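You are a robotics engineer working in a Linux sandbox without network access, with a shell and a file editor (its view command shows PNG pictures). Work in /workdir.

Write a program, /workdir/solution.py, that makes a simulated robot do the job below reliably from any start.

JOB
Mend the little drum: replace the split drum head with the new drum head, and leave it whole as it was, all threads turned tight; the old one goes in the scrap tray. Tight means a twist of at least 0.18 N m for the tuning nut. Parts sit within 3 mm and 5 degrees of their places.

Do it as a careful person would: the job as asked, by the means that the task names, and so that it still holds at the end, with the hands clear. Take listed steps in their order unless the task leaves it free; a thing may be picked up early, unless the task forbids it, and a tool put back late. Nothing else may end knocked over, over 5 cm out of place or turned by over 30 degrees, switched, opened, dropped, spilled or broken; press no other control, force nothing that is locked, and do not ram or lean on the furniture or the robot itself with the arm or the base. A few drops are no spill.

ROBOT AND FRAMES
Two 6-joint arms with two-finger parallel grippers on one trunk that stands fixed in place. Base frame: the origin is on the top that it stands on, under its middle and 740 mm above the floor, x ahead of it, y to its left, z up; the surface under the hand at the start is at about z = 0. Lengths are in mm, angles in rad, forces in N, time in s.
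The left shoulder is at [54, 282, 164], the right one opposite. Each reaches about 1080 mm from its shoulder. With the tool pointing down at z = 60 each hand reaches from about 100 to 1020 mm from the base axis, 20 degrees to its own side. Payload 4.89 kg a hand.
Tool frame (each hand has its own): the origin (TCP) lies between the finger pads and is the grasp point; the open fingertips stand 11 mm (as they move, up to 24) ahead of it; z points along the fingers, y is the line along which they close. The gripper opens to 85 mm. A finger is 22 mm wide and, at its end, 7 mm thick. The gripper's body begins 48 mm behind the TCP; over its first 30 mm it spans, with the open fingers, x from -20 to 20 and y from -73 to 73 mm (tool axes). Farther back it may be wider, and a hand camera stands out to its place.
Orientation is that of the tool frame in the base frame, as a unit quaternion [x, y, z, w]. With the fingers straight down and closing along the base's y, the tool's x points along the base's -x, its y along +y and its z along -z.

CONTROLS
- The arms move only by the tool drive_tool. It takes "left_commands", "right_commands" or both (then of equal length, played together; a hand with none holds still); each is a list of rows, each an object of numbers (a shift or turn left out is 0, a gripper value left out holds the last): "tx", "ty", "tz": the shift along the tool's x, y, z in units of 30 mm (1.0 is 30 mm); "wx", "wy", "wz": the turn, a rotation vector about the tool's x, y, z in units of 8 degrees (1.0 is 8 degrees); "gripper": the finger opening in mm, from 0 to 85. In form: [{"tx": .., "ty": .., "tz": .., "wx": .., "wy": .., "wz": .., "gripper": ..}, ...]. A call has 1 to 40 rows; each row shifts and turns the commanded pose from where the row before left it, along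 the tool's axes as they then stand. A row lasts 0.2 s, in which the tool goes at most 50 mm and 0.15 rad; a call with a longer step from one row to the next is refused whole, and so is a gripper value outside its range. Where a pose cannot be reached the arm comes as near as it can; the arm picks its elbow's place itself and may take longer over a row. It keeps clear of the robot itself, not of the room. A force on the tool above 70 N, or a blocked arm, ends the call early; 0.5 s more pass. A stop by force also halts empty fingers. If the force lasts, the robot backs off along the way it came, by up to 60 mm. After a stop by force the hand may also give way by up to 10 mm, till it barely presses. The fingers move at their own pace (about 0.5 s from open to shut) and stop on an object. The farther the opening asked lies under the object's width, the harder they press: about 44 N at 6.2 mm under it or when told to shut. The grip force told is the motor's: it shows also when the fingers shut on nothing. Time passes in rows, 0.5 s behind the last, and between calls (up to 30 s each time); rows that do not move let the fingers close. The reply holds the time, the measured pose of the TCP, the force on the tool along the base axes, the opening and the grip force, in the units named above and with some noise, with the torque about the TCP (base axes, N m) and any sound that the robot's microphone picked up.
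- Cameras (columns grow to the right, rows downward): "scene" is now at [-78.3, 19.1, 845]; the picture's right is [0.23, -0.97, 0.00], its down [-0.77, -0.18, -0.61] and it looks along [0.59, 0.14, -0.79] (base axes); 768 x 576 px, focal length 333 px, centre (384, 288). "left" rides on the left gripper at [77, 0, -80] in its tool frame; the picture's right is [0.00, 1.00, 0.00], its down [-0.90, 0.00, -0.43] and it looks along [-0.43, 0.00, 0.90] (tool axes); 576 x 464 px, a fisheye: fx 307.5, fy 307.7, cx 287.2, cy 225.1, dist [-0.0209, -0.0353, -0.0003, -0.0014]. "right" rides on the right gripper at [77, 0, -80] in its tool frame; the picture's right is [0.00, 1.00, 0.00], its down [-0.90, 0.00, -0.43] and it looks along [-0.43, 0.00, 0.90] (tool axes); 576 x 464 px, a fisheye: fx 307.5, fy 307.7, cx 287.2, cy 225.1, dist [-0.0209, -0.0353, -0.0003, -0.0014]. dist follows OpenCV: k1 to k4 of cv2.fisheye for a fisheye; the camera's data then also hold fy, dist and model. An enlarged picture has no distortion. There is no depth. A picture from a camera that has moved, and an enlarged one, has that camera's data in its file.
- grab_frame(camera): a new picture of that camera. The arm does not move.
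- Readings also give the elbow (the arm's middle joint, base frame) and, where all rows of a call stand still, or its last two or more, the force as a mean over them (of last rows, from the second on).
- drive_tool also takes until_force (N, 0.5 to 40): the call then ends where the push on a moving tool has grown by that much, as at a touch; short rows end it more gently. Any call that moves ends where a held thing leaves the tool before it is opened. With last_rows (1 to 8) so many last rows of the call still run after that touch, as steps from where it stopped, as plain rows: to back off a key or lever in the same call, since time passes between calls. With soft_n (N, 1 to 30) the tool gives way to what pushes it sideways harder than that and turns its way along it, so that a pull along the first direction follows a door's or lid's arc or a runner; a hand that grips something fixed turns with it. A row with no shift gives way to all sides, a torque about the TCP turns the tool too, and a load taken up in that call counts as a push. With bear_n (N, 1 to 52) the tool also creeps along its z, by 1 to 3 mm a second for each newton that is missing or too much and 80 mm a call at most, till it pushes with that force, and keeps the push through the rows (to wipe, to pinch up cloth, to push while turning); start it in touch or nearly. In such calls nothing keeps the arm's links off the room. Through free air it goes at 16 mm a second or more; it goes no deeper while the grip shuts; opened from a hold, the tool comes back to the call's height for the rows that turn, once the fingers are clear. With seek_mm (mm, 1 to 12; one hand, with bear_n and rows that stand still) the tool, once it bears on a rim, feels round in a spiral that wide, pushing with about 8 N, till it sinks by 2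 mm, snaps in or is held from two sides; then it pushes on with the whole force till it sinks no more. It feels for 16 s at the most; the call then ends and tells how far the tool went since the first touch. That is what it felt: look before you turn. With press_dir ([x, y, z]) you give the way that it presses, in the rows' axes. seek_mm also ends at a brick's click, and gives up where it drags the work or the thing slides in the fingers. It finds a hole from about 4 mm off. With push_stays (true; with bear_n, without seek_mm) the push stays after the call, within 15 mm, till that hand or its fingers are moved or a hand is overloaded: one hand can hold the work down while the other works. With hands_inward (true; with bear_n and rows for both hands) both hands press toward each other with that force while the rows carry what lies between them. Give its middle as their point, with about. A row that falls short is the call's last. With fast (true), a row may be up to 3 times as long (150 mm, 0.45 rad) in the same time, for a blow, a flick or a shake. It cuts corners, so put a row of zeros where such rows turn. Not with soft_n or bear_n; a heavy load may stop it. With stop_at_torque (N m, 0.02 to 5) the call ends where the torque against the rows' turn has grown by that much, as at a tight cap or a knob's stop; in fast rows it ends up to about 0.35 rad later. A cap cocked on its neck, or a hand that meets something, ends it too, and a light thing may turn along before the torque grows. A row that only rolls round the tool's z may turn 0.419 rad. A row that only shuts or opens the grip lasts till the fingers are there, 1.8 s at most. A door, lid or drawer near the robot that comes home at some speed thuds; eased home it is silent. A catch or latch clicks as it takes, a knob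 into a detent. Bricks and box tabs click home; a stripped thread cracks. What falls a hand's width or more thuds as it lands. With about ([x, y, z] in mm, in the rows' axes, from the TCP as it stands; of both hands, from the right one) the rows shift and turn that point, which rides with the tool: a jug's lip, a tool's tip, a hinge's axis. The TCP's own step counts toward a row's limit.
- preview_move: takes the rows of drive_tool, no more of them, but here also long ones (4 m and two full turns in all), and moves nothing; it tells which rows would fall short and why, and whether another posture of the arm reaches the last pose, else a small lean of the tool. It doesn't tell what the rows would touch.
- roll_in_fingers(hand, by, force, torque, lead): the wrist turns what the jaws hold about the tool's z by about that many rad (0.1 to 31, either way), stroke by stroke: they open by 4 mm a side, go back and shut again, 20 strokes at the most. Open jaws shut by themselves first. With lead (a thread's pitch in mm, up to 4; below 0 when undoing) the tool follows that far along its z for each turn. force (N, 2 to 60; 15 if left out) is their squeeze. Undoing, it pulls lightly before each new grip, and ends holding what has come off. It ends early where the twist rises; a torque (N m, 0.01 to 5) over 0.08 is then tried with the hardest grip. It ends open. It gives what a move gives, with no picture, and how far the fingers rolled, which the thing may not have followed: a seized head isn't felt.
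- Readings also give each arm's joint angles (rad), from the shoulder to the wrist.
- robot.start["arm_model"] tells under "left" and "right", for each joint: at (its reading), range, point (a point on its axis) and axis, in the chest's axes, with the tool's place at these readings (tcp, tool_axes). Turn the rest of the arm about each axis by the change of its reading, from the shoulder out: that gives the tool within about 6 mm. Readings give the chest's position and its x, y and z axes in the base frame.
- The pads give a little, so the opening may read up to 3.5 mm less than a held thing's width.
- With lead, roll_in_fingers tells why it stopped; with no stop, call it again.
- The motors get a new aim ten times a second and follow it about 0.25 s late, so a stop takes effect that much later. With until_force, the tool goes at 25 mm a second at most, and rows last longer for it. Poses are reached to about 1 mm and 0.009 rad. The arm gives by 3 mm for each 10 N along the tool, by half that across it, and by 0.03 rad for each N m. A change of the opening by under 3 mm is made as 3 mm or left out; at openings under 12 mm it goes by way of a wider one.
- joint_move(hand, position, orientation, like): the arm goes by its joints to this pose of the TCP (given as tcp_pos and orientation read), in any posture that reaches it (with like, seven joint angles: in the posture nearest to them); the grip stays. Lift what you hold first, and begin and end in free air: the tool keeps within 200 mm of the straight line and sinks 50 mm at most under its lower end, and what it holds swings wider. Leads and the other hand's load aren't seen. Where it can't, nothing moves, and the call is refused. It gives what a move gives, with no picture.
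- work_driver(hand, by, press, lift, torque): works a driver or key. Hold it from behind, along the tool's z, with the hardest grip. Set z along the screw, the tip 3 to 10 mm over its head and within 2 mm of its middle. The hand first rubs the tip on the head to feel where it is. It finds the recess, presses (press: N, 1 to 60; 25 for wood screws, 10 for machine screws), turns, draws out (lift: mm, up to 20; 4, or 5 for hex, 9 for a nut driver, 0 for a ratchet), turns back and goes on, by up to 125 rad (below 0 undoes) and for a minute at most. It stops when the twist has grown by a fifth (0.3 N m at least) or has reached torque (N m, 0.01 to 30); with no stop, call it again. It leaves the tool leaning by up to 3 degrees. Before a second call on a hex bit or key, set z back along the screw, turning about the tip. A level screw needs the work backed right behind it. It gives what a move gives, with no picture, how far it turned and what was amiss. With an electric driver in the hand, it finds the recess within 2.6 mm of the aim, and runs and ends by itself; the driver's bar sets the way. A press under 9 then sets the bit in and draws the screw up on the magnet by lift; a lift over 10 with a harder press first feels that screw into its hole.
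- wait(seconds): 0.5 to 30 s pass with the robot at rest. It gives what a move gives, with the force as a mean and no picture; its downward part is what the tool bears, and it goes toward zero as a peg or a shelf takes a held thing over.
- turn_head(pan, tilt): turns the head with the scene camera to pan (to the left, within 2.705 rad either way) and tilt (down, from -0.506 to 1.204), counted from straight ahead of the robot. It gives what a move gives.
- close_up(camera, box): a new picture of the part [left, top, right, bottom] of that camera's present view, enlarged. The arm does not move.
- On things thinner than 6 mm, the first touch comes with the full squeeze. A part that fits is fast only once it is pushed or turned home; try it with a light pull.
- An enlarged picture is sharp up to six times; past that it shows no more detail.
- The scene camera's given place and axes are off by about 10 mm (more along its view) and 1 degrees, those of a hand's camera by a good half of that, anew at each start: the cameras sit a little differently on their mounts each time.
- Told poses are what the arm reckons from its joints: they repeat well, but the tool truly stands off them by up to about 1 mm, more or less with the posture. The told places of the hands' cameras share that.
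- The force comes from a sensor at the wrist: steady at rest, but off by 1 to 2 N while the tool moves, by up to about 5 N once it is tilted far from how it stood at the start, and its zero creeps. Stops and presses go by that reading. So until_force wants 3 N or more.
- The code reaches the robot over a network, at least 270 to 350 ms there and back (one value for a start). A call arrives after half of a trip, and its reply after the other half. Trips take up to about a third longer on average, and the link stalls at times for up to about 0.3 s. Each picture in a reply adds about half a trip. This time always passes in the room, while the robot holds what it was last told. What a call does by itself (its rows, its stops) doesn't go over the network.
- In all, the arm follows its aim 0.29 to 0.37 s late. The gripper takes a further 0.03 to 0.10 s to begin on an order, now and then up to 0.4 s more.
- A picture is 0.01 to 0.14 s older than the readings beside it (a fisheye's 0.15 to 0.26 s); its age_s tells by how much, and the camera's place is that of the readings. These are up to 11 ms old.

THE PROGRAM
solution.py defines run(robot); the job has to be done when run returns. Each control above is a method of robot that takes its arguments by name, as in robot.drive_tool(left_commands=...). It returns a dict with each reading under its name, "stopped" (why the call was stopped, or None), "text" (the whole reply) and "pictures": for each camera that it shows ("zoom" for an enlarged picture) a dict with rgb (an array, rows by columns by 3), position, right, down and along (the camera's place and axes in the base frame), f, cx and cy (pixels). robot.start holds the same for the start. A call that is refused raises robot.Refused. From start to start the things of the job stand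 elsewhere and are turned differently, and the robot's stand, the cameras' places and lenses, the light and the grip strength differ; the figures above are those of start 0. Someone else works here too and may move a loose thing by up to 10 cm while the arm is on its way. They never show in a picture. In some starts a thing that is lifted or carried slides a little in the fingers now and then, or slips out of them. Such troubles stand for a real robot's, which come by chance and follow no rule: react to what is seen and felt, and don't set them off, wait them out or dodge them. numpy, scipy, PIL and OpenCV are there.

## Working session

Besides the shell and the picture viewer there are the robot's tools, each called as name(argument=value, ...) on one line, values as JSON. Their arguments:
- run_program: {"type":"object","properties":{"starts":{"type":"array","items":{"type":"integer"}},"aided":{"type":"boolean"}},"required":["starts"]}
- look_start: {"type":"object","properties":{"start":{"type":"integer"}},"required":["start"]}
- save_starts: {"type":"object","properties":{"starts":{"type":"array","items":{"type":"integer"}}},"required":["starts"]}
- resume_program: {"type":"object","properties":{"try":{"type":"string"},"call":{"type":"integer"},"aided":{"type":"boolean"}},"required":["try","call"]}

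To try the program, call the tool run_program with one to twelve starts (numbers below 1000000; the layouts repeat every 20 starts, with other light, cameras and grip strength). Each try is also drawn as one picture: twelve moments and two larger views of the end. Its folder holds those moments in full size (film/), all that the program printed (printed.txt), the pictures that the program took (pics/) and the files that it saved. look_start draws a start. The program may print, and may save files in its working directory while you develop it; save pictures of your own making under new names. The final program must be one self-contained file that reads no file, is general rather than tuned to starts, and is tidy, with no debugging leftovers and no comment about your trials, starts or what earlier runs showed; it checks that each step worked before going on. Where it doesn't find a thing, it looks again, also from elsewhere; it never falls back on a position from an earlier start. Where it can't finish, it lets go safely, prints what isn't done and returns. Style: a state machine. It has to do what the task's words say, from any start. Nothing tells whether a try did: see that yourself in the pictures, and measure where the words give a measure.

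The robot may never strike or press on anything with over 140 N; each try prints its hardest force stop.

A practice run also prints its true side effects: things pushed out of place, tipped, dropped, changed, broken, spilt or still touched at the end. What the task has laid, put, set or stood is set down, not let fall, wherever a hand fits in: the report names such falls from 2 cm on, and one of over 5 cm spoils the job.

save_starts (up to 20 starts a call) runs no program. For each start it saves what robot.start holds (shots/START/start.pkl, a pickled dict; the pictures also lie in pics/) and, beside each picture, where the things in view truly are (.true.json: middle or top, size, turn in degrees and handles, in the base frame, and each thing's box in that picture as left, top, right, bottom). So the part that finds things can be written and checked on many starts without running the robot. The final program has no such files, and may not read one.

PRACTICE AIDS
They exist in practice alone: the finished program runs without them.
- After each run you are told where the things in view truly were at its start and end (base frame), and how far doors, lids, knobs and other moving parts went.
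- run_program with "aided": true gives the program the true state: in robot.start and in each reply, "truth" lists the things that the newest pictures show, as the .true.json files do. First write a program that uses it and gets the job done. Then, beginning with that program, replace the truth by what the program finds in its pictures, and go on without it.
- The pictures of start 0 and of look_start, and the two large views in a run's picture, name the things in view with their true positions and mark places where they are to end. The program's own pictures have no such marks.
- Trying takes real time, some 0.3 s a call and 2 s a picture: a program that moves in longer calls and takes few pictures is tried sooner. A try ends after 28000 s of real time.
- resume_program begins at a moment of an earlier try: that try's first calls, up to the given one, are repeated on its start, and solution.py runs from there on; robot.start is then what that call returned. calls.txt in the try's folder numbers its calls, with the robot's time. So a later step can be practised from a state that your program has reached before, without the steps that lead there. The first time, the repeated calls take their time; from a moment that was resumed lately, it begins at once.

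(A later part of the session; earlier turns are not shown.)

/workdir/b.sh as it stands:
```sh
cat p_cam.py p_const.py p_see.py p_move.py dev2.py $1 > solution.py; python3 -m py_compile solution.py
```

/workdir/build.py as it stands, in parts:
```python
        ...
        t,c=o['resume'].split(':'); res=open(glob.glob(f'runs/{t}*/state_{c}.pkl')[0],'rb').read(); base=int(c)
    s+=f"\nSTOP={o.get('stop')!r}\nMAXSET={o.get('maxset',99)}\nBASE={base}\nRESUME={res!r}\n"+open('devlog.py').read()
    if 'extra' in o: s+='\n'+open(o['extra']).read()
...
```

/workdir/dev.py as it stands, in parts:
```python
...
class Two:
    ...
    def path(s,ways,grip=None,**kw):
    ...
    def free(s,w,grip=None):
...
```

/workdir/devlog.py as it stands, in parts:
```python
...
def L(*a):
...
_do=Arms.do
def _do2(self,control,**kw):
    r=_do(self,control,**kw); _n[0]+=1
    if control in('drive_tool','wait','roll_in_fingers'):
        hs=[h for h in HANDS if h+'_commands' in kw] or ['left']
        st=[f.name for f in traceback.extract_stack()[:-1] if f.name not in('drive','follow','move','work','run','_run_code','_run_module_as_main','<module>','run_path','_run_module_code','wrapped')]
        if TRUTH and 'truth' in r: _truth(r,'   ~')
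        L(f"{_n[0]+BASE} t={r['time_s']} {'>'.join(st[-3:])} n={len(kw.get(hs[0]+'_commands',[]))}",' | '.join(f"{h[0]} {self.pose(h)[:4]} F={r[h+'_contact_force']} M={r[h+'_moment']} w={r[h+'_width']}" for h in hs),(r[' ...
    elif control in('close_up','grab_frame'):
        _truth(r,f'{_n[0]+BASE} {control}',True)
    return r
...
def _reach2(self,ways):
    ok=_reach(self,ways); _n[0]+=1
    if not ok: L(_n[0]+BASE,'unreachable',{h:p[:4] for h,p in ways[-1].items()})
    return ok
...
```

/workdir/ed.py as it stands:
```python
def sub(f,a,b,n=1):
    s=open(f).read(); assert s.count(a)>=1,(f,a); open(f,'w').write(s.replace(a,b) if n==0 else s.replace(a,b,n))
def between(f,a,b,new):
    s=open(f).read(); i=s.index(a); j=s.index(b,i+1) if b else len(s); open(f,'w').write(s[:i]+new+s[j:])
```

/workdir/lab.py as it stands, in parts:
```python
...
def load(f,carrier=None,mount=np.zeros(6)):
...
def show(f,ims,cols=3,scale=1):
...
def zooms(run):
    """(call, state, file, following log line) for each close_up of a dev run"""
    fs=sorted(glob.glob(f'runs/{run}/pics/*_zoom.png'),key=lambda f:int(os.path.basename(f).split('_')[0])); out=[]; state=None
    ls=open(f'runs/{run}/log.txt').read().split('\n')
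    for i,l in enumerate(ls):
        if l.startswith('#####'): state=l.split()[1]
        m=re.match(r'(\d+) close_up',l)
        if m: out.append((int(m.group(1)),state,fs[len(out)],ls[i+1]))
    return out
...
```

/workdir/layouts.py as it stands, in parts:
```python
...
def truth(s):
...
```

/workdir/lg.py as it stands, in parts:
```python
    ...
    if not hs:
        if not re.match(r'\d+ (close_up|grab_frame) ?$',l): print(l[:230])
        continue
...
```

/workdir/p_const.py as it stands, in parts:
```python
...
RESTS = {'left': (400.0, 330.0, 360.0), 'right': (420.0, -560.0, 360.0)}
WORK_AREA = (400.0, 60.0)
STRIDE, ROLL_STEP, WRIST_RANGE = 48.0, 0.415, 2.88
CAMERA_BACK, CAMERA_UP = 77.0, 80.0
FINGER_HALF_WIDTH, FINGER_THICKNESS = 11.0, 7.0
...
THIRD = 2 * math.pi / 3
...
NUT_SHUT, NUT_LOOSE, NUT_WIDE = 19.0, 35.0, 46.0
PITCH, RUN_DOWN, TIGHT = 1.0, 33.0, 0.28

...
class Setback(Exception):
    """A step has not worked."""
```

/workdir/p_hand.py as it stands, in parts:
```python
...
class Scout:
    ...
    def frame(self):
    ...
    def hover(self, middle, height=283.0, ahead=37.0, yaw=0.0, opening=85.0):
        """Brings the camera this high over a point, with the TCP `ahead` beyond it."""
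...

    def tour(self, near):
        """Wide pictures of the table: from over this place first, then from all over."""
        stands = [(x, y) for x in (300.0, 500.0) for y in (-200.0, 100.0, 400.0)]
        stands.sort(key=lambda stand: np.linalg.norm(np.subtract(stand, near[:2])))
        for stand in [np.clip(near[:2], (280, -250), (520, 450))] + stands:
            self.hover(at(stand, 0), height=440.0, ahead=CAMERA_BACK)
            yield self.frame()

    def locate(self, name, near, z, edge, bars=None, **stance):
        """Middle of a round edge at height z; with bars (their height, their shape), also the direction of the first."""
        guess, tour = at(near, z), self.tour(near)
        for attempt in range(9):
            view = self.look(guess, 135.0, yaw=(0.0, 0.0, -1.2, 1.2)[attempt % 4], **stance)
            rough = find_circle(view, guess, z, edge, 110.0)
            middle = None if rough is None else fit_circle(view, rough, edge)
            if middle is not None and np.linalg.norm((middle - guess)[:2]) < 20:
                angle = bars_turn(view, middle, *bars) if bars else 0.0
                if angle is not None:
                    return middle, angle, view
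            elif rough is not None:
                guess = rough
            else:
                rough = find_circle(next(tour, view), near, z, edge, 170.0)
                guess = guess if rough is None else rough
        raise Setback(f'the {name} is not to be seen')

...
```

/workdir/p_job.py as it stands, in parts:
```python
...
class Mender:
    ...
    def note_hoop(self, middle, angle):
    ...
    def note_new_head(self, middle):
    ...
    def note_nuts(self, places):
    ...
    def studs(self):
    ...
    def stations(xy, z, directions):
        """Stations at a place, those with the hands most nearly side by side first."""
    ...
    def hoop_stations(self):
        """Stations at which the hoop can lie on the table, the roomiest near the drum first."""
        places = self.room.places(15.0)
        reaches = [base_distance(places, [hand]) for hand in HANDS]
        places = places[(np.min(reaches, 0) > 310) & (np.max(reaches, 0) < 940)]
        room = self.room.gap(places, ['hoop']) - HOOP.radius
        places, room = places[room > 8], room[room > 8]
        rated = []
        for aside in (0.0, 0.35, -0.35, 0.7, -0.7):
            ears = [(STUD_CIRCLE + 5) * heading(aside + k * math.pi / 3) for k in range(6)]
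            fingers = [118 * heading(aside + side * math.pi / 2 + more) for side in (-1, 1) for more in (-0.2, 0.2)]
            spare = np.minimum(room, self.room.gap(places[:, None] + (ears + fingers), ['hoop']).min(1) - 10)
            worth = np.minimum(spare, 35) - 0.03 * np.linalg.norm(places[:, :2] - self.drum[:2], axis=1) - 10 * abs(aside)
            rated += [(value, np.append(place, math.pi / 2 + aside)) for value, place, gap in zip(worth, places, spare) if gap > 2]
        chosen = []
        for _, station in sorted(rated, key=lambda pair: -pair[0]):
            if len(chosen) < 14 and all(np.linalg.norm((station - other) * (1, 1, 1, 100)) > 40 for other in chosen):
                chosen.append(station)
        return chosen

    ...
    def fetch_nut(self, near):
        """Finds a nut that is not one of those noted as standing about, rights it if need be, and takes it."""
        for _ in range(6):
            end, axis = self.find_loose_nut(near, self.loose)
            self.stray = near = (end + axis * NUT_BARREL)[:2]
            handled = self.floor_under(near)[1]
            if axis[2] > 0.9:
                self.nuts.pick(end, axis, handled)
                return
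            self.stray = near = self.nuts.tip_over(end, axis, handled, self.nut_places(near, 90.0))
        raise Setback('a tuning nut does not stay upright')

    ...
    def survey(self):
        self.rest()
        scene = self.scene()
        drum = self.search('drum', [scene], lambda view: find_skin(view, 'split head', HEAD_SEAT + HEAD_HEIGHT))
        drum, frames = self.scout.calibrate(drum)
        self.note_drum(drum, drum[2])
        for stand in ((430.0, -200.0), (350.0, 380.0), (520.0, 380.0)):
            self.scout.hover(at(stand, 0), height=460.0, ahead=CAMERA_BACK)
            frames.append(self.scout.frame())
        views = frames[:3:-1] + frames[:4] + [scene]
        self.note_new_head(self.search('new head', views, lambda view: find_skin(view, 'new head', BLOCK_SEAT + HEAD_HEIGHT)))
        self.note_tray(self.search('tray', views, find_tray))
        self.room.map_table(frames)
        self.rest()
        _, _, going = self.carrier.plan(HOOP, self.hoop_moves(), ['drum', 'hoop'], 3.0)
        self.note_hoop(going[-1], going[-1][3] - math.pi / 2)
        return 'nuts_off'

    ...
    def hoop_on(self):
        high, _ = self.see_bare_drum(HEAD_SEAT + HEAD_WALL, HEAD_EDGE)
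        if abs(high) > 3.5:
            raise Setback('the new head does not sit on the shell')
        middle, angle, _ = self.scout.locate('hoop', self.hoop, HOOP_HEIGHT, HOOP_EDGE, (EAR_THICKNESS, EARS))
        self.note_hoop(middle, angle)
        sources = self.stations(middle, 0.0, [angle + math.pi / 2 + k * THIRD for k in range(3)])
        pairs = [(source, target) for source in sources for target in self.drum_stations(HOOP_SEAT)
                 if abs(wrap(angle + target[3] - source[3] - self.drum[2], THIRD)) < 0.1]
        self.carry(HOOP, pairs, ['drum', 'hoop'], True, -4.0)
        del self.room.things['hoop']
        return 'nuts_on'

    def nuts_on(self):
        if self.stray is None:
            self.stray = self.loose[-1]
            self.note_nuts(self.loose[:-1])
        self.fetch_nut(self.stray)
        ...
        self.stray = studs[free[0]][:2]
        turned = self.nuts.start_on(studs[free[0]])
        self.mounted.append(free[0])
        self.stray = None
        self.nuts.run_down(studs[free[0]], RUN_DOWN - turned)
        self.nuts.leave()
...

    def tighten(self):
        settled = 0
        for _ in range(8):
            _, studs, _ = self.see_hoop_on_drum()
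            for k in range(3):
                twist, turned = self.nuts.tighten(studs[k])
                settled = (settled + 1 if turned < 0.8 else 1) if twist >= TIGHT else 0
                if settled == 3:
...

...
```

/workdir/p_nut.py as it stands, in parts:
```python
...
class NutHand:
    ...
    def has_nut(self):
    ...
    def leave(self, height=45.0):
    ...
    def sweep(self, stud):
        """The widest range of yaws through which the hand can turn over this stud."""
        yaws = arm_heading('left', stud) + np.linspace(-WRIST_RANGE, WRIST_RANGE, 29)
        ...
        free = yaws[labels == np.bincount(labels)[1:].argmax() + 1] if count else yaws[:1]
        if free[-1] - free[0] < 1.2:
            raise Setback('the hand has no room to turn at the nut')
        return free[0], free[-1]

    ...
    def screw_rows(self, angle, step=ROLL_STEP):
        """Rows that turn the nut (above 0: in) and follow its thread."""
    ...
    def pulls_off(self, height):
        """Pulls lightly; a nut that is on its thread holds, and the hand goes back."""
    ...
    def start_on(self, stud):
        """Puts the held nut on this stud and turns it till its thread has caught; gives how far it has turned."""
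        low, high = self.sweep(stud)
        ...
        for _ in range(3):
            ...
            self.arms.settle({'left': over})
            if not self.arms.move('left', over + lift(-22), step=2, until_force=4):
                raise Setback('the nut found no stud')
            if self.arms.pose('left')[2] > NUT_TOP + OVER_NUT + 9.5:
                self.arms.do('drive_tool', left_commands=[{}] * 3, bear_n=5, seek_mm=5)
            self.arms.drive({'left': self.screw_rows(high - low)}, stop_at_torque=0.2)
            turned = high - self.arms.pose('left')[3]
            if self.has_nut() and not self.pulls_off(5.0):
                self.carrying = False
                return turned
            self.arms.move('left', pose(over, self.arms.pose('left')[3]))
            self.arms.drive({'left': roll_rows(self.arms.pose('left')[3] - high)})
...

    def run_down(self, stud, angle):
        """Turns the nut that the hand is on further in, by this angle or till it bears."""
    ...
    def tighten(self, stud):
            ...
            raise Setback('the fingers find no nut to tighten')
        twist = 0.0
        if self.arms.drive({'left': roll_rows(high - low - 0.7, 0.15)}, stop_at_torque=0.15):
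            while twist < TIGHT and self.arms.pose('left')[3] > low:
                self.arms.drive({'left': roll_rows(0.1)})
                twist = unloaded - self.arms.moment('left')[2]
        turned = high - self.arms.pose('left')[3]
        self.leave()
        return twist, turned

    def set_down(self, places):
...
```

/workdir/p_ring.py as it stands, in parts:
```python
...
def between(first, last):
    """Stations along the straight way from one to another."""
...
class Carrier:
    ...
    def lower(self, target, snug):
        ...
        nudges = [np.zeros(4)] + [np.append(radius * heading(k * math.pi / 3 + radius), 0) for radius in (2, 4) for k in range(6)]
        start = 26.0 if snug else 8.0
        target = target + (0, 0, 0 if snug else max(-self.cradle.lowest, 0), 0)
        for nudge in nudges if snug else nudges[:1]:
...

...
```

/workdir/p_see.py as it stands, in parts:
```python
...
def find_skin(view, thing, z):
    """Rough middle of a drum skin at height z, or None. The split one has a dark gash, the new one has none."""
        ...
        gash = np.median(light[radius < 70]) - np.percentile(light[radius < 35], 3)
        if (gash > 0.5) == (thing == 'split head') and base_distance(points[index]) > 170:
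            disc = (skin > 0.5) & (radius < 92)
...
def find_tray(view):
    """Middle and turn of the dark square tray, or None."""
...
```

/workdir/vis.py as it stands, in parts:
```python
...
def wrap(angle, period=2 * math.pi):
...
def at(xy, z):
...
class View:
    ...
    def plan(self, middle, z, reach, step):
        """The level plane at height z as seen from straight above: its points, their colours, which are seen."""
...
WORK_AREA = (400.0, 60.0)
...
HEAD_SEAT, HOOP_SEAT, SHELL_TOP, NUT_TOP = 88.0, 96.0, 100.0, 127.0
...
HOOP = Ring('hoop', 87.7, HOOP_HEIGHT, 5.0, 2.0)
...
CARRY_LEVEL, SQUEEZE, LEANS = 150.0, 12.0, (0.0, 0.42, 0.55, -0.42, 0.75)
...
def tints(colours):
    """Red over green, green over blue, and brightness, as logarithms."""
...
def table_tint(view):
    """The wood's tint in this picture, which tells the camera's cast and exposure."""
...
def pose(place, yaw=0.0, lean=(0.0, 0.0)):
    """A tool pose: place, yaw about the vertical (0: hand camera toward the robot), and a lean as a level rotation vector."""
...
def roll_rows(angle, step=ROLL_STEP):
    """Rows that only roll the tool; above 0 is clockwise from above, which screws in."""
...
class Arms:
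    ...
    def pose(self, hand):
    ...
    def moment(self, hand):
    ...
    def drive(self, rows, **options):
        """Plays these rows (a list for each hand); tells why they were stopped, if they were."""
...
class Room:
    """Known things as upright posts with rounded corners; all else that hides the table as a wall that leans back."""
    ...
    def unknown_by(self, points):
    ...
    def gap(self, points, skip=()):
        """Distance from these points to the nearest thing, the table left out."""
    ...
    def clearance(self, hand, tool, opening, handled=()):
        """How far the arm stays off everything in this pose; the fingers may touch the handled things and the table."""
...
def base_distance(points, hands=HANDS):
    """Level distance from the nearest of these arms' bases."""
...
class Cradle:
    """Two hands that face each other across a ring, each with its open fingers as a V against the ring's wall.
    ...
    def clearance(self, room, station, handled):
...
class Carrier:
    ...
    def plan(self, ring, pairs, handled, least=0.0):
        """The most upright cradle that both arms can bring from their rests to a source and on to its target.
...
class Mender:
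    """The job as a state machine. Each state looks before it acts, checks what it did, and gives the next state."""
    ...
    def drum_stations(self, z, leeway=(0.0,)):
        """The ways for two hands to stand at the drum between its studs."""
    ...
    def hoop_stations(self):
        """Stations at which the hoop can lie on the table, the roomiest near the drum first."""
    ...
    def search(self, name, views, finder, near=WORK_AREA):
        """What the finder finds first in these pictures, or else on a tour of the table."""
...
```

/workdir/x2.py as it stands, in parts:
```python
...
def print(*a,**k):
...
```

```bash
cd /workdir && python3 build.py final && cat >> lab.py <<'E'
def mender(f):
    d=pickle.load(open(f,'rb')); m=Mender.__new__(Mender); m.__dict__.update(d['keep']); m.room=Room(); m.room.things=d['things']; m.room.open_by=d['open_by']; return m
def roommap(m,s=None):
    from layouts import truth
    r=m.room; x,y=np.meshgrid(np.arange(900,-100,-3.),np.arange(750,-650,-3.),indexing='ij'); P=np.stack([x,y,0*x],-1)
    g=r.gap(P); u=r.unknown_by(P)
    im=np.ascontiguousarray(np.dstack([np.clip(g*3,0,255)]*3)); im[g<0]=(0,120,255); im[u<0]=(255,80,80)
    for n,tt in (truth(s%20).items() if s is not None else ()):
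        if n=='tuning nut' or 'centre' not in tt: continue
        c=tt['centre']; box=cv2.boxPoints(((c[0],c[1]),tt['size'][:2],tt['yaw']))
        px=np.stack([(750-box[:,1])/3,(900-box[:,0])/3],-1).astype(np.int32); cv2.polylines(im,[px],True,(0,200,0),1)
    return im
E
python3 - <<'E'
from lab import *
np.set_printoptions(suppress=True,precision=1,linewidth=200)
m=mender('runs/020_start2/state_30.pkl')
H=m.hoop_stations(); print(len(H),[h.round(1) for h in H[:4]])
for lean in LEANS:
    c=Cradle(HOOP,lean); print(lean,c.overlap,[round(c.clearance(m.room,s,['drum','hoop'])) for s in m.drum_stations(HOOP_SEAT)],[round(c.clearance(m.room,s,['drum','hoop'])) for s in H])
show('v/a.png',[roommap(m,2),cv2.imread('runs/020_start2/pics/003_scene.png')[::2,::2,::-1]],2)
E
```

```text
0 []
0.0 15.0 [23, 23] []
0.42 6.990467767391605 [31, 4] []
0.55 3.8874448188722006 [28, -1] []
-0.42 6.990467767391605 [4, 31] []
0.75 -0.4042465206300214 [7, -6] []
```

View /workdir/v/a.png

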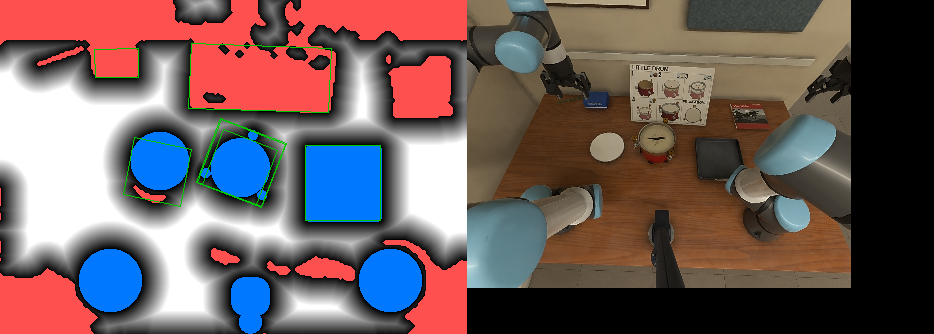

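```bash
cd /workdir && python3 - <<'E'
from lab import *
mo=pickle.load(open('runs/020_start2/state_30.pkl','rb'))['mount']
fs=sorted(glob.glob('runs/020_start2/pics/*_left.png'))[2:9]; print(fs)
ims=[]
for f in fs:
    v=load(f,mount=mo)
    points,colours,seen=v.plan(WORK_AREA,0.0,700.,5.)
    off=tints(cv2.GaussianBlur(colours,(0,0),0.8))-table_tint(v)
    wood=seen&(np.abs(off[...,0])<0.19)&(np.abs(off[...,1])<0.45)&(np.abs(off[...,2])<0.9)
    im=colours*seen[...,None]; im[seen&~wood]=im[seen&~wood]*0.7+np.array([0,0,70])
    ims.append(im[::-1,::-1])
ims.append(cv2.resize(load(fs[4]).rgb,(281,281)))
show('v/a.png',ims,4)
E
```

```text
['runs/020_start2/pics/007_left.png', 'runs/020_start2/pics/012_left.png', 'runs/020_start2/pics/017_left.png', 'runs/020_start2/pics/022_left.png', 'runs/020_start2/pics/026_left.png', 'runs/020_start2/pics/030_left.png', 'runs/020_start2/pics/033_left.png']
```

View /workdir/v/a.png

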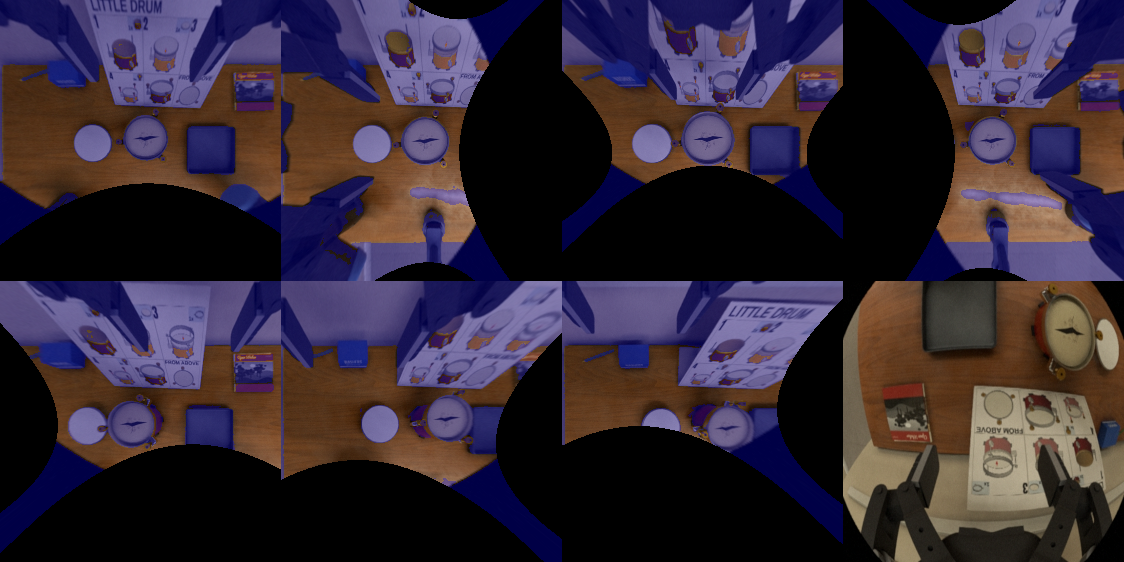

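```bash
cd /workdir && python3 - <<'E'
from ed import *
sub('p_see.py',"""        if (gash > 0.5) == (thing == 'split head') and base_distance(points[index]) > 170:""","""        if (gash > 0.5) == (thing == 'split head') and seen[radius < 105].all() and base_distance(points[index]) > 170:""")
sub('p_const.py',"WORK_AREA = (400.0, 60.0)\n","WORK_AREA = (400.0, 60.0)\nLOOKOUTS = ((190.0, -180.0), (190.0, 60.0), (260.0, 300.0), (470.0, 380.0), (470.0, 100.0), (450.0, -200.0))\n")
sub('p_const.py',"PITCH, RUN_DOWN, TIGHT = 1.0, 33.0, 0.28","PITCH, RUN_DOWN, TIGHT, TIGHT_ENOUGH = 1.0, 33.0, 0.30, 0.24\n# After three quarters of a turn, the next grip centres the nut across the way that the last one did.\nSTROKE = 1.5 * math.pi")
between('p_hand.py',"    def tour(self, near):","    def locate(",'''    def tour(self, near):
        """Wide pictures of the table: from over this place first, then from all over."""
        stands = sorted(LOOKOUTS, key=lambda stand: np.linalg.norm(np.subtract(stand, near[:2])))
        for stand in [np.clip(near[:2], (280, -250), (520, 450))] + stands:
            self.hover(at(stand, 0), height=450.0, ahead=CAMERA_BACK)
            yield self.frame()

''')
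between('p_job.py',"        for stand in ((430.0, -200.0)","        self.note_new_head(self.search",'''        frames = list(self.scout.tour(drum)) + frames
        views = frames + [scene]
''')
sub('p_job.py',"(np.min(reaches, 0) > 310)","(np.min(reaches, 0) > 290)")
# nuts
sub('p_nut.py','''"""The widest range of yaws through which the hand can turn over this stud."""''','''"""The yaws between which the hand makes its strokes over this stud."""''')
sub('p_nut.py',"""        if free[-1] - free[0] < 1.2:
            raise Setback('the hand has no room to turn at the nut')
        return free[0], free[-1]""","""        if free[-1] - free[0] < 1.4:
            raise Setback('the hand has no room to turn at the nut')
        spare = max(free[-1] - free[0] - STROKE, 0) / 2
        return free[0] + spare, free[-1] - spare""")
sub('p_nut.py','''till its thread has caught; gives how far it has turned."""''','''till its thread has caught; gives how far it has turned, and where."""''')
sub('p_nut.py',"step=2, until_force=4):\n                raise Setback('the nut found no stud')","step=2, until_force=10):\n                raise Setback('the nut found no stud')")
sub('p_nut.py',"""            self.arms.drive({'left': self.screw_rows(high - low)}, stop_at_torque=0.2)
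            turned = high - self.arms.pose('left')[3]
            if self.has_nut() and not self.pulls_off(5.0):
                self.carrying = False
                return turned
""","""            self.arms.drive({'left': self.screw_rows(high - low)}, stop_at_torque=0.2)
            tool = self.arms.pose('left')
            if self.has_nut() and not self.pulls_off(5.0):
                self.carrying = False
                return high - tool[3], tool[:3]
""")
between('p_nut.py',"        twist = 0.0\n","        turned = high - self.arms.pose('left')[3]\n        self.leave()","""        twist = 0.0
        if self.arms.drive({'left': roll_rows(high - low - 0.7, 0.15)}, stop_at_torque=0.15):
            last = max(low, self.arms.pose('left')[3] - 1.7)
            for _ in range(int((self.arms.pose('left')[3] - last) / 0.08)):
                self.arms.drive({'left': roll_rows(0.08)})
                twist = max(twist, self.arms.moment('left')[2] - unloaded)
                if twist >= TIGHT:
                    break
""")
sub('p_job.py',"""            self.stray = self.loose[-1]
            self.note_nuts(self.loose[:-1])""","""            self.stray = self.loose[0]
            self.note_nuts(self.loose[1:])""")
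sub('p_job.py',"""        turned = self.nuts.start_on(studs[free[0]])""","""        turned, stud = self.nuts.start_on(studs[free[0]])""")
sub('p_job.py',"self.nuts.run_down(studs[free[0]], RUN_DOWN - turned)","self.nuts.run_down(stud, RUN_DOWN - turned)")
sub('p_job.py',"if twist >= TIGHT else 0","if twist >= TIGHT_ENOUGH else 0")
sub('p_job.py',"for _ in range(8):\n            _, studs","for _ in range(6):\n            _, studs")
# hoop back the way round that it was
sub('p_job.py',"""        self.note_hoop(middle, angle)
        sources = self.stations(middle, 0.0, [angle + math.pi / 2 + k * THIRD for k in range(3)])
        pairs = [(source, target) for source in sources for target in self.drum_stations(HOOP_SEAT)
                 if abs(wrap(angle + target[3] - source[3] - self.drum[2], THIRD)) < 0.1]
""","""        angle = self.hoop[2] + wrap(angle - self.hoop[2], THIRD)
        self.note_hoop(middle, angle)
        sources = self.stations(middle, 0.0, [angle + math.pi / 2 + k * THIRD for k in range(3)])
        pairs = [(source, target) for source in sources for target in self.drum_stations(HOOP_SEAT)
                 if abs(wrap(angle + target[3] - source[3] - self.drum[2])) < 0.1]
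""")
sub('p_ring.py',"        start = 26.0 if snug else 8.0\n","        start = 26.0 if snug else 29.0\n")
sub('devlog.py',"    r=_do(self,control,**kw); _n[0]+=1\n","    if _n[0]>1000: L('!!!!! too long'); raise SystemExit\n    r=_do(self,control,**kw); _n[0]+=1\n")
E
python3 build.py dev maxset=3; grep -n "def drum_stations" -A12 p_job.py | head -0; python3 - <<'E'
import sys; sys.path.insert(0,'/workdir')
from lab import *
mo=pickle.load(open('runs/020_start2/state_30.pkl','rb'))['mount']
for f in sorted(glob.glob('runs/020_start2/pics/*_left.png'))[2:9]:
    v=load(f,mount=mo); print(find_skin(v,'new head',44),find_tray(v))
E
```

```text
[381.86528497 275.43603029  44.        ] [ 350.5 -279.     0. ]
[383.40969697 275.09575758  44.        ] None
[382.39521912 275.33984064  44.        ] None
None None
[382.11843712 279.23076923  44.        ] None
[382.99277689 276.96629213  44.        ] None
None None
```

```bash
cd /workdir && python3 -m pyflakes vis.py 2>&1 | head; cat > st.py <<'E'
import sys,glob,re
# st.py RUN : one line per start
for d in sorted(glob.glob(f'runs/{sys.argv[1]}_*')):
    ls=open(d+'/log.txt').read().split('\n'); out=[]; n=0
    for l in ls:
        m=re.match(r'(\d+) ',l)
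        if m: n=int(m.group(1))
        if l.startswith('#####'): s=l.split(); out.append(''.join(w[0] for w in s[1].split('_'))+('f' if s[1].endswith('off') else '')+s[2])
        if l.startswith('!!!!!'): out.append(f'[{n}:{l[14:70]}]')
        if '= tighten' in l: out.append('T'+'/'.join(re.findall(r'-?\d+\.\d+',l.replace('float64',''))))
        if '= plan' in l: out.append('L'+re.search(r'plan \[(-?[\d.]+)',l).group(1))
        if l.startswith('Traceback'): out.append('CRASH')
    print(d.split('_')[-1],' '.join(out),'end',n)
E
```

```text
python3.13: No module named pyflakes
```

run_program(starts=[19,3,5,0,2,8], aided=true)

```text
start 19: the program ran to its end; ended at 710 s after 367 calls; force stops 0; side effects: none; picture: runs/023_start19/film.png
truly, at the start (base frame, mm): drum shell middle [242.0, 138.0, 58.0], turned -72.0 degrees; new drum head middle [259.0, 397.0, 37.0], turned 159.0 degrees; drum hoop middle [243.0, 138.0, 106.0], turned -72.0 degrees; tuning nut middle [330.0, 167.0, 113.0], turned -72.0 degrees; tuning nut middle [152.0, 204.0, 113.0], turned -72.0 degrees; tuning nut middle [209.0, 31.0, 113.0], turned -72.0 degrees; split drum head middle [230.0, 134.0, 95.0], turned -72.0 degrees; scrap top [350.0, -130.0, 4.0], turned -90.0 degrees; drum leaflet middle [629.0, 105.0, 133.0], turned -95.0 degrees; scrap tray middle [350.0, -130.0, 15.0], turned -90.0 degrees; stock box middle [710.0, 550.0, 28.0], turned -89.0 degrees
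truly, at the end (base frame, mm): drum shell middle [241.0, 140.0, 58.0], turned -69.0 degrees; new drum head middle [413.0, 171.0, 18.0], turned 157.0 degrees; drum hoop middle [482.0, 421.0, 10.0], turned -111.0 degrees; tuning nut middle [339.0, 640.0, 14.0], turned 68.0 degrees; tuning nut middle [520.0, 660.0, 14.0], turned 22.0 degrees; split drum head middle [351.0, -130.0, 11.0], turned -137.0 degrees; scrap top [351.0, -130.0, 4.0], turned -90.0 degrees; round block middle [259.0, 397.0, 21.0], turned 159.0 degrees
Setback while putting the new head on: the hands have lost their hold: they feel nothing between them.
Setback while putting the new head on: the new head is not to be seen.
Setback while putting the new head on: the new head is not to be seen.

start 3: the program ran to its end; ended at 688 s after 378 calls; force stops 0; side effects: none; picture: runs/023_start3/film.png
truly, at the start (base frame, mm): drum shell middle [327.0, 164.0, 58.0], turned -57.0 degrees; new drum head middle [306.0, 448.0, 37.0], turned 169.0 degrees; drum hoop middle [328.0, 165.0, 106.0], turned -57.0 degrees; tuning nut middle [405.0, 214.0, 113.0], turned -57.0 degrees; tuning nut middle [223.0, 206.0, 113.0], turned -57.0 degrees; tuning nut middle [321.0, 52.0, 113.0], turned -57.0 degrees; split drum head middle [316.0, 157.0, 95.0], turned -57.0 degrees; scrap top [350.0, -130.0, 4.0], turned -90.0 degrees; drum leaflet middle [634.0, 145.0, 133.0], turned -104.0 degrees; stock box middle [710.0, 550.0, 28.0], turned -89.0 degrees; scrap tray middle [350.0, -130.0, 15.0], turned -90.0 degrees; pencil middle [725.0, 730.0, 3.0], turned -70.0 degrees
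truly, at the end (base frame, mm): drum shell middle [325.0, 165.0, 58.0], turned -57.0 degrees; new drum head middle [314.0, 158.0, 95.0], turned -169.0 degrees; drum hoop middle [325.0, 165.0, 106.0], turned -57.0 degrees; tuning nut middle [427.0, 560.0, 12.0], turned -31.0 degrees; tuning nut middle [479.0, 599.0, 14.0], turned 23.0 degrees; tuning nut middle [400.0, 659.0, 14.0], turned 113.0 degrees; split drum head middle [351.0, -131.0, 11.0], turned -74.0 degrees; scrap top [350.0, -130.0, 4.0], turned -90.0 degrees; round block middle [306.0, 448.0, 21.0], turned 169.0 degrees; stock box middle [710.0, 550.0, 28.0], turned -89.0 degrees; pencil middle [725.0, 730.0, 3.0], turned -70.0 degrees
Setback while putting the new head on: the hands met something beside the ring.
Setback while putting the tuning nuts back: the fingers closed on no nut.
Setback while putting the tuning nuts back: the left hand has no way to where it is needed.

start 5: the program ran to its end; ended at 578 s after 338 calls; force stops 0; side effects: none; picture: runs/023_start5/film.png
truly, at the start (base frame, mm): drum shell middle [362.0, 99.0, 58.0], turned -60.0 degrees; new drum head middle [375.0, 398.0, 37.0], turned -178.0 degrees; drum hoop middle [363.0, 100.0, 106.0], turned -60.0 degrees; tuning nut middle [442.0, 146.0, 113.0], turned -60.0 degrees; tuning nut middle [260.0, 145.0, 113.0], turned -60.0 degrees; tuning nut middle [352.0, -12.0, 113.0], turned -60.0 degrees; split drum head middle [351.0, 93.0, 95.0], turned -60.0 degrees; scrap top [350.0, -180.0, 4.0], turned -90.0 degrees; drum leaflet middle [632.0, -16.0, 133.0], turned -94.0 degrees; scrap tray middle [350.0, -180.0, 15.0], turned -90.0 degrees
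truly, at the end (base frame, mm): drum shell middle [362.0, 100.0, 58.0], turned -59.0 degrees; new drum head middle [350.0, 93.0, 95.0], turned 152.0 degrees; drum hoop middle [356.0, -449.0, 10.0], turned -30.0 degrees; tuning nut middle [580.0, 340.0, 14.0], turned 68.0 degrees; tuning nut middle [520.0, 580.0, 14.0], turned 112.0 degrees; tuning nut middle [420.0, 620.0, 14.0], turned 112.0 degrees; split drum head middle [352.0, -182.0, 11.0], turned 16.0 degrees; scrap top [352.0, -181.0, 4.0], turned -90.0 degrees; drum leaflet middle [632.0, -16.0, 133.0], turned -94.0 degrees; scrap tray middle [352.0, -181.0, 15.0], turned -90.0 degrees; round block middle [375.0, 398.0, 21.0], turned -178.0 degrees; single sleeve middle [638.0, -401.0, 10.0], turned -89.0 degrees; single sleeve middle [643.0, -397.0, 6.0], turned -89.0 degrees; single sleeve middle [644.0, -404.0, 2.0], turned -93.0 degrees
Setback while putting the hoop back: the left hand has no way to where it is needed.
Setback while putting the hoop back: the left hand has no way to where it is needed.
Setback while putting the hoop back: the left hand has no way to where it is needed.

start 0: the program ran to its end; ended at 1232 s after 598 calls; force stops 0; side effects: none; picture: runs/023_start0/film.png
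truly, at the start (base frame, mm): drum shell middle [397.0, 55.0, 58.0], turned -74.0 degrees; new drum head middle [251.0, 324.0, 37.0], turned 164.0 degrees; drum hoop middle [398.0, 56.0, 106.0], turned -74.0 degrees; tuning nut middle [486.0, 81.0, 113.0], turned -74.0 degrees; tuning nut middle [310.0, 125.0, 113.0], turned -74.0 degrees; tuning nut middle [359.0, -50.0, 113.0], turned -74.0 degrees; split drum head middle [385.0, 52.0, 95.0], turned -74.0 degrees; scrap top [400.0, -230.0, 4.0], turned -90.0 degrees; drum leaflet middle [657.0, 150.0, 133.0], turned -95.0 degrees; stock box middle [760.0, 450.0, 28.0], turned -89.0 degrees; scrap tray middle [400.0, -230.0, 15.0], turned -90.0 degrees; single sleeve middle [688.0, -452.0, 10.0], turned -89.0 degrees; single sleeve middle [693.0, -447.0, 6.0], turned -89.0 degrees; single sleeve middle [693.0, -454.0, 2.0], turned -93.0 degrees
truly, at the end (base frame, mm): drum shell middle [409.0, 75.0, 58.0], turned -63.0 degrees; new drum head middle [398.0, 69.0, 95.0], turned -155.0 degrees; drum hoop middle [410.0, 76.0, 106.0], turned -63.0 degrees; tuning nut middle [491.0, 117.0, 113.0], turned 157.0 degrees; tuning nut middle [310.0, 126.0, 113.0], turned 160.0 degrees; tuning nut middle [393.0, -36.0, 113.0], turned 102.0 degrees; split drum head middle [399.0, -232.0, 11.0], turned -135.0 degrees; scrap top [398.0, -233.0, 4.0], turned -90.0 degrees; round block middle [251.0, 324.0, 21.0], turned 163.0 degrees; drum leaflet middle [657.0, 150.0, 133.0], turned -95.0 degrees
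Setback while taking the tuning nuts off: the hand was stopped at the nut: stopped in row 16 (left hand): the held thing left the tool; the commanded pose is now the measured one.
The drum has its new head, its nuts are tight, and the split head is in the scrap tray.

start 2: the program ran to its end; ended at 1117 s after 534 calls; force stops 0; side effects: none; picture: runs/023_start2/film.png
truly, at the start (base frame, mm): drum shell middle [410.0, 26.0, 58.0], turned -111.0 degrees; new drum head middle [384.0, 277.0, 37.0], turned 169.0 degrees; drum hoop middle [411.0, 26.0, 106.0], turned -111.0 degrees; tuning nut middle [496.0, -8.0, 113.0], turned -111.0 degrees; tuning nut middle [383.0, 134.0, 113.0], turned -111.0 degrees; tuning nut middle [316.0, -35.0, 113.0], turned -111.0 degrees; split drum head middle [398.0, 30.0, 95.0], turned -111.0 degrees; scrap top [350.0, -280.0, 4.0], turned -90.0 degrees; drum leaflet middle [665.0, -30.0, 133.0], turned -92.0 degrees; stock box middle [710.0, 400.0, 28.0], turned -89.0 degrees; scrap tray middle [350.0, -280.0, 15.0], turned -90.0 degrees
truly, at the end (base frame, mm): drum shell middle [408.0, 28.0, 58.0], turned -113.0 degrees; new drum head middle [396.0, 33.0, 95.0], turned 112.0 degrees; drum hoop middle [408.0, 28.0, 106.0], turned -113.0 degrees; tuning nut middle [493.0, -8.0, 113.0], turned 138.0 degrees; tuning nut middle [383.0, 137.0, 113.0], turned 118.0 degrees; tuning nut middle [313.0, -30.0, 113.0], turned 143.0 degrees; split drum head middle [354.0, -284.0, 11.0], turned -45.0 degrees; scrap top [354.0, -283.0, 4.0], turned -90.0 degrees; round block middle [384.0, 277.0, 21.0], turned 169.0 degrees; single sleeve middle [638.0, -501.0, 10.0], turned -89.0 degrees; single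 sleeve middle [643.0, -497.0, 6.0], turned -89.0 degrees; single sleeve middle [644.0, -504.0, 2.0], turned -93.0 degrees
The drum has its new head, its nuts are tight, and the split head is in the scrap tray.

start 8: the program ran to its end; ended at 643 s after 361 calls; force stops 0; side effects: none; picture: runs/023_start8/film.png
truly, at the start (base frame, mm): drum shell middle [210.0, 116.0, 58.0], turned -69.0 degrees; new drum head middle [304.0, 391.0, 37.0], turned 180.0 degrees; drum hoop middle [211.0, 117.0, 106.0], turned -69.0 degrees; tuning nut middle [296.0, 150.0, 113.0], turned -69.0 degrees; tuning nut middle [116.0, 177.0, 113.0], turned -69.0 degrees; tuning nut middle [182.0, 8.0, 113.0], turned -69.0 degrees; split drum head middle [198.0, 112.0, 95.0], turned -69.0 degrees; scrap top [350.0, -180.0, 4.0], turned -90.0 degrees; drum leaflet middle [619.0, 117.0, 133.0], turned -78.0 degrees; stock box middle [710.0, 500.0, 28.0], turned -89.0 degrees; pencil middle [725.0, 680.0, 3.0], turned -70.0 degrees; scrap tray middle [350.0, -180.0, 15.0], turned -90.0 degrees
truly, at the end (base frame, mm): drum shell middle [207.0, 117.0, 58.0], turned -67.0 degrees; new drum head middle [196.0, 113.0, 95.0], turned -156.0 degrees; drum hoop middle [379.0, -461.0, 10.0], turned -90.0 degrees; tuning nut middle [401.0, 59.0, 14.0], turned 68.0 degrees; tuning nut middle [521.0, 459.0, 14.0], turned 113.0 degrees; tuning nut middle [481.0, 541.0, 14.0], turned 22.0 degrees; split drum head middle [352.0, -183.0, 11.0], turned -45.0 degrees; scrap top [352.0, -182.0, 4.0], turned -90.0 degrees; round block middle [304.0, 391.0, 21.0], turned 180.0 degrees; scrap tray middle [352.0, -182.0, 15.0], turned -90.0 degrees; drum leaflet middle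 [619.0, 117.0, 133.0], turned -78.0 degrees; single sleeve middle [638.0, -402.0, 10.0], turned -89.0 degrees; single sleeve middle [643.0, -397.0, 6.0], turned -89.0 degrees; single sleeve middle [643.0, -404.0, 2.0], turned -93.0 degrees
Setback while putting the hoop back: the left hand has no way to where it is needed.
Setback while putting the hoop back: the left hand has no way to where it is needed.
Setback while putting the hoop back: the left hand has no way to where it is needed.
```

```bash
cd /workdir && python3 st.py 023
```

```text
start0 s1 L0.0 nof43 nof83 nof123 [153:the hand was stopped at the nut: stopped in row 16 (left] nof156 nof199 hof202 L0.0 oho241 L0.0 oho282 nho285 L0.42 ho328 L0.0 no370 no411 no454 t497 T0.0/4.01 T0.0/4.02 T0.0/4.01 T0.3/1.21 T0.32/0.95 T0.35/1.06 T0.51/0.47 T0.32/0.24 i591 end 598
start19 s1 L0.0 nof43 nof75 nof107 nof147 hof150 L0.0 oho188 L0.0 oho229 nho232 L0.42 [258:the hands have lost their hold: they feel nothing betwee] nho264 [315:the new head is not to be seen] nho316 [367:the new head is not to be seen] end 367
start2 s1 L0.0 nof43 nof75 nof107 nof139 hof142 L0.0 oho178 L0.0 oho218 nho221 L0.0 ho262 L0.0 no303 no346 no387 t430 T0.0/4.01 T0.0/4.01 T0.0/4.01 T0.35/1.36 T0.3/1.0 T0.33/1.04 T0.56/0.62 T0.36/0.31 i527 end 534
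start3 s1 L0.0 nof45 nof76 nof108 nof140 hof143 L0.0 oho185 L0.0 oho224 nho227 L0.0 [242:the hands met something beside the ring] nho245 L0.42 ho294 L0.0 no358 [369:the fingers closed on no nut] no372 [378:the left hand has no way to where it is needed] end 378
start5 s1 L0.0 nof43 nof73 nof105 nof137 hof140 L0.0 oho182 L0.0 oho224 nho227 L0.0 ho267 [290:the left hand has no way to where it is needed] ho291 [314:the left hand has no way to where it is needed] ho315 [338:the left hand has no way to where it is needed] end 338
start8 s1 L0.0 nof43 nof75 nof107 nof143 hof149 L0.0 oho190 L0.0 oho231 nho234 L0.42 ho290 [313:the left hand has no way to where it is needed] ho314 [337:the left hand has no way to where it is needed] ho338 [361:the left hand has no way to where it is needed] end 361
```

```bash
cd /workdir && cat > lq.sh <<'E'
#!/bin/bash
# lq.sh RUN from to [truth names to keep]
python3 lg.py $1 $2 $3 | python3 -c "
import sys,re
keep='${4:-none}'
for l in sys.stdin:
    l=l.rstrip()
    if l.startswith(' ~') or re.match(r'\d+ (close_up|grab_frame)',l):
        t=[x for x in l.split()[1:] if re.match(keep,x)]
        if t: print(' ~',' '.join(t))
    elif 'unreachable' not in l and '= sweep' not in l: print(l.replace('(left hand): ','')[:${5:-135}])
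"
E
chmod +x lq.sh; ./lq.sh 023_start19 236 264 newdrum; grep -h -E '^25[5-8] ' runs/023_start19/log.txt | cut -c1-330; echo; ./lq.sh 023_start3 231 262 newdrum
```

```text
237 hover>travel l 293.3 395.3 243.0 0.00 F -0.5 -0.2 0.0 M 0.04 -0.08 0.02 w 85.2
 = locate [([259.91, 397.27, 38.15]), 0.0, '']
239 carry>rest c 409.9 -115.1 359.9 dz-1.1 d889.0 sq 1 -0 side -1 0 up -0.3 -0.2 Mo -0.05 Ms -0.12 -0.02
 = plan [0.42, [([259.91, 397.27, 150. , 1.77]), ([259.91, 397.27, 30. , 1.77])], [([400. , 60. , 150. , 1.96]), ([228.9 , 136.59, 150.
245 carry>take c 268.5 398.7 78.5 dz1.4 d212.2 sq -1 0 side -1 0 up 1.0 0.1 Mo -0.12 Ms 0.07 0.04
246 take>settle c 265.5 398.1 79.7 dz-0.5 d211.8 sq -0 -0 side -1 0 up 0.1 -0.6 Mo 0.02 Ms 0.04 0.01
247 take>settle c 264.8 398.4 80.0 dz0.6 d211.0 sq -0 0 side -1 0 up 0.0 0.0 Mo -0.08 Ms 0.06 0.03
248 carry>take c 264.8 398.4 45.5 dz-0.4 d211.1 sq -0 0 side -1 0 up 1.0 0.0 Mo -0.15 Ms 0.02 0.04
 ~ newdrum[260,398,37]y159t0
249 carry>take c 265.5 398.6 45.7 dz1.2 d193.6 sq 5 6 side -1 -1 up 0.4 2.0 Mo -0.08 Ms 0.05 0.09
 ~ newdrum[260,397,37]y158t0
250 carry>take c 265.8 398.2 45.8 dz2.1 d192.8 sq 10 10 side -0 -0 up 0.1 0.5 Mo -0.07 Ms 0.15 0.03
 ~ newdrum[260,398,41]y158t0
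251 take>shift c 265.4 398.6 49.2 dz2.1 d192.8 sq 9 9 side -0 -0 up -0.5 -0.2 Mo -0.06 Ms 0.14 -0.02
 ~ newdrum[260,397,49]y158t0
252 take>shift c 265.4 398.1 57.3 dz2.0 d192.8 sq 10 10 side -0 -0 up -0.4 -0.9 Mo -0.02 Ms 0.15 -0.05
 ~ newdrum[260,397,61]y159t0
253 take>shift c 265.6 398.1 69.7 dz1.7 d192.9 sq 10 10 side 0 -0 up -0.5 -0.8 Mo 0.07 Ms 0.20 -0.07
 ~ newdrum[258,397,155]y148t53
254 take>shift c 265.6 398.8 165.1 dz1.9 d192.5 sq 10 10 side -0 -1 up -0.5 -0.7 Mo -0.09 Ms 0.15 -0.02
 ~ newdrum[258,397,156]y148t53
255 tend>shift c 265.9 398.6 166.1 dz1.6 d192.4 sq 10 11 side 0 -1 up -0.4 -1.1 Mo -0.02 Ms 0.25 0.01
 ~ newdrum[304,284,156]y152t52
256 convey>shift c 312.1 286.1 166.5 dz1.8 d192.6 sq 10 9 side 0 -1 up -0.3 0.0 Mo -0.10 Ms 0.14 -0.17
 ~ newdrum[305,284,155]y152t53
257 tend>shift c 312.4 286.2 165.8 dz1.5 d192.5 sq 12 12 side 1 -2 up 0.5 0.2 Mo -0.18 Ms 0.25 -0.17
 ~ newdrum[412,169,20]y156t7
258 convey>shift c 358.8 174.1 166.7 dz0.7 d186.0 sq 0 -0 side -1 0 up -0.2 -0.2 Mo -0.02 Ms -0.01 -0.03
!!!!! setback the hands have lost their hold: they feel nothing between them
 ~ newdrum[413,171,18]y157t7
259 put_back>release c 358.2 174.2 168.7 dz0.8 d202.6 sq -1 -1 side -1 -0 up 0.4 -0.1 Mo -0.13 Ms 0.15 -0.08
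260 put_back>release c 358.2 174.2 195.8 dz0.4 d202.8 sq 0 -0 side -1 0 up 0.1 -0.7 Mo 0.02 Ms -0.03 -0.05
261 put_back>release c 357.9 173.8 165.6 dz-0.9 d212.1 sq -1 0 side -1 0 up 0.2 0.4 Mo -0.13 Ms 0.10 0.05
262 leave>grip l 324.1 274.3 165.1 -1.25 F -0.6 -0.6 0.2 M 0.10 -0.11 0.01 w 46.5
263 let_go>leave l 325.0 274.7 210.2 -1.25 F -0.6 -0.4 0.2 M 0.08 -0.09 0.01 w 46.5
264 let_go>rest c 408.5 -114.6 361.0 dz-2.7 d889.8 sq 1 -0 side -1 0 up -0.2 0.1 Mo -0.03 Ms -0.06 -0.07
##### new_head_on 264
255 t=550.3 take>tend>shift n=1 l [246.7  492.9  166.9   -1.37] F=[-1.6, 9.8, -0.4] M=[0.28, -0.11, 0.04] w=20.4 | r [285.2  304.4  165.3    1.77] F=[1.2, -11.1, -1.1] M=[-0.02, 0.14, 0.12] w=20.4  
256 t=552.6 carry>convey>shift n=6 l [287.2  379.1  167.4   -1.31] F=[-2.5, 10.2, -0.3] M=[0.17, -0.11, 0.09] w=20.4 | r [337.   193.1  165.6    1.83] F=[1.3, -9.4, 0.0] M=[-0.18, 0.0, 0.21] w=20.4  
257 t=553.9 convey>tend>shift n=1 l [287.4  379.2  166.6   -1.31] F=[-2.3, 11.9, 0.5] M=[0.29, -0.1, 0.06] w=20.4 | r [337.4  193.3  165.1    1.84] F=[1.4, -12.0, 0.2] M=[-0.16, -0.05, 0.22] w=20.4  
258 t=556.1 carry>convey>shift n=6 l [328.8  262.1  167.    -1.25] F=[-0.7, -0.2, -0.2] M=[0.02, -0.09, 0.03] w=20.4 | r [388.7   86.   166.3    1.89] F=[0.1, 0.4, -0.2] M=[-0.05, 0.06, 0.01] w=20.1  

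232 hover>travel l 342.7 446.3 241.9 0.00 F -0.3 -0.6 0.6 M 0.04 -0.06 0.00 w 85.1
 = locate [([305.21, 448.02, 37.98]), 0.0, '']
234 carry>rest c 409.6 -115.6 359.6 dz-0.7 d889.6 sq 0 1 side -0 -0 up 0.7 0.8 Mo -0.01 Ms -0.04 0.10
 = plan [0.0, [([400. , 60. , 150. , 1.17]), ([305.21, 448.02, 150. , 1.17]), ([305.21, 448.02, 30. , 1.17])], [([314.28, 158.03, 150. 
240 carry>take c 318.4 389.2 168.4 dz2.2 d205.2 sq -1 1 side -0 1 up 0.9 0.5 Mo 0.11 Ms 0.09 0.10
241 take>settle c 318.4 389.2 168.4 dz2.1 d205.2 sq -0 1 side 0 1 up 0.4 0.5 Mo 0.12 Ms -0.02 0.08 ST 1 the arm was blocked (arm near
242 take>settle c 318.4 389.1 168.4 dz2.2 d205.1 sq 0 1 side 0 1 up 0.4 0.5 Mo 0.16 Ms -0.06 0.09 ST 1 the arm was blocked (arm near
!!!!! setback the hands met something beside the ring
243 leave>grip l 362.5 481.7 169.4 -1.98 F 0.1 -0.1 0.5 M -0.04 -0.01 0.01 w 46.0
244 let_go>leave l 362.4 481.6 214.4 -1.98 F -0.2 -0.6 0.3 M 0.04 -0.02 0.01 w 46.0
245 let_go>rest c 410.5 -114.4 359.0 dz1.0 d889.6 sq 0 1 side 0 0 up 0.1 0.4 Mo 0.10 Ms -0.07 0.11
##### new_head_on 245
247 hover>travel l 352.0 157.4 303.5 0.00 F -0.2 0.1 0.6 M -0.05 -0.04 0.00 w 84.7
 = locate [([314.41, 158.04, 99.6 ]), (0.57), '']
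250 hover>travel l 342.2 448.0 241.4 0.00 F -0.4 -0.4 0.8 M 0.02 -0.08 -0.01 w 84.7
 = locate [([305.25, 448.24, 37.96]), 0.0, '']
252 carry>rest c 409.7 -114.8 359.9 dz0.7 d889.9 sq -0 1 side -0 0 up 0.5 0.3 Mo 0.05 Ms -0.01 0.13
 = plan [0.42, [([305.25, 448.24, 150. , 1.77]), ([305.25, 448.24, 30. , 1.77])], [([314.41, 158.04, 150. , 2.14]), ([314.41, 158.04, 8
```

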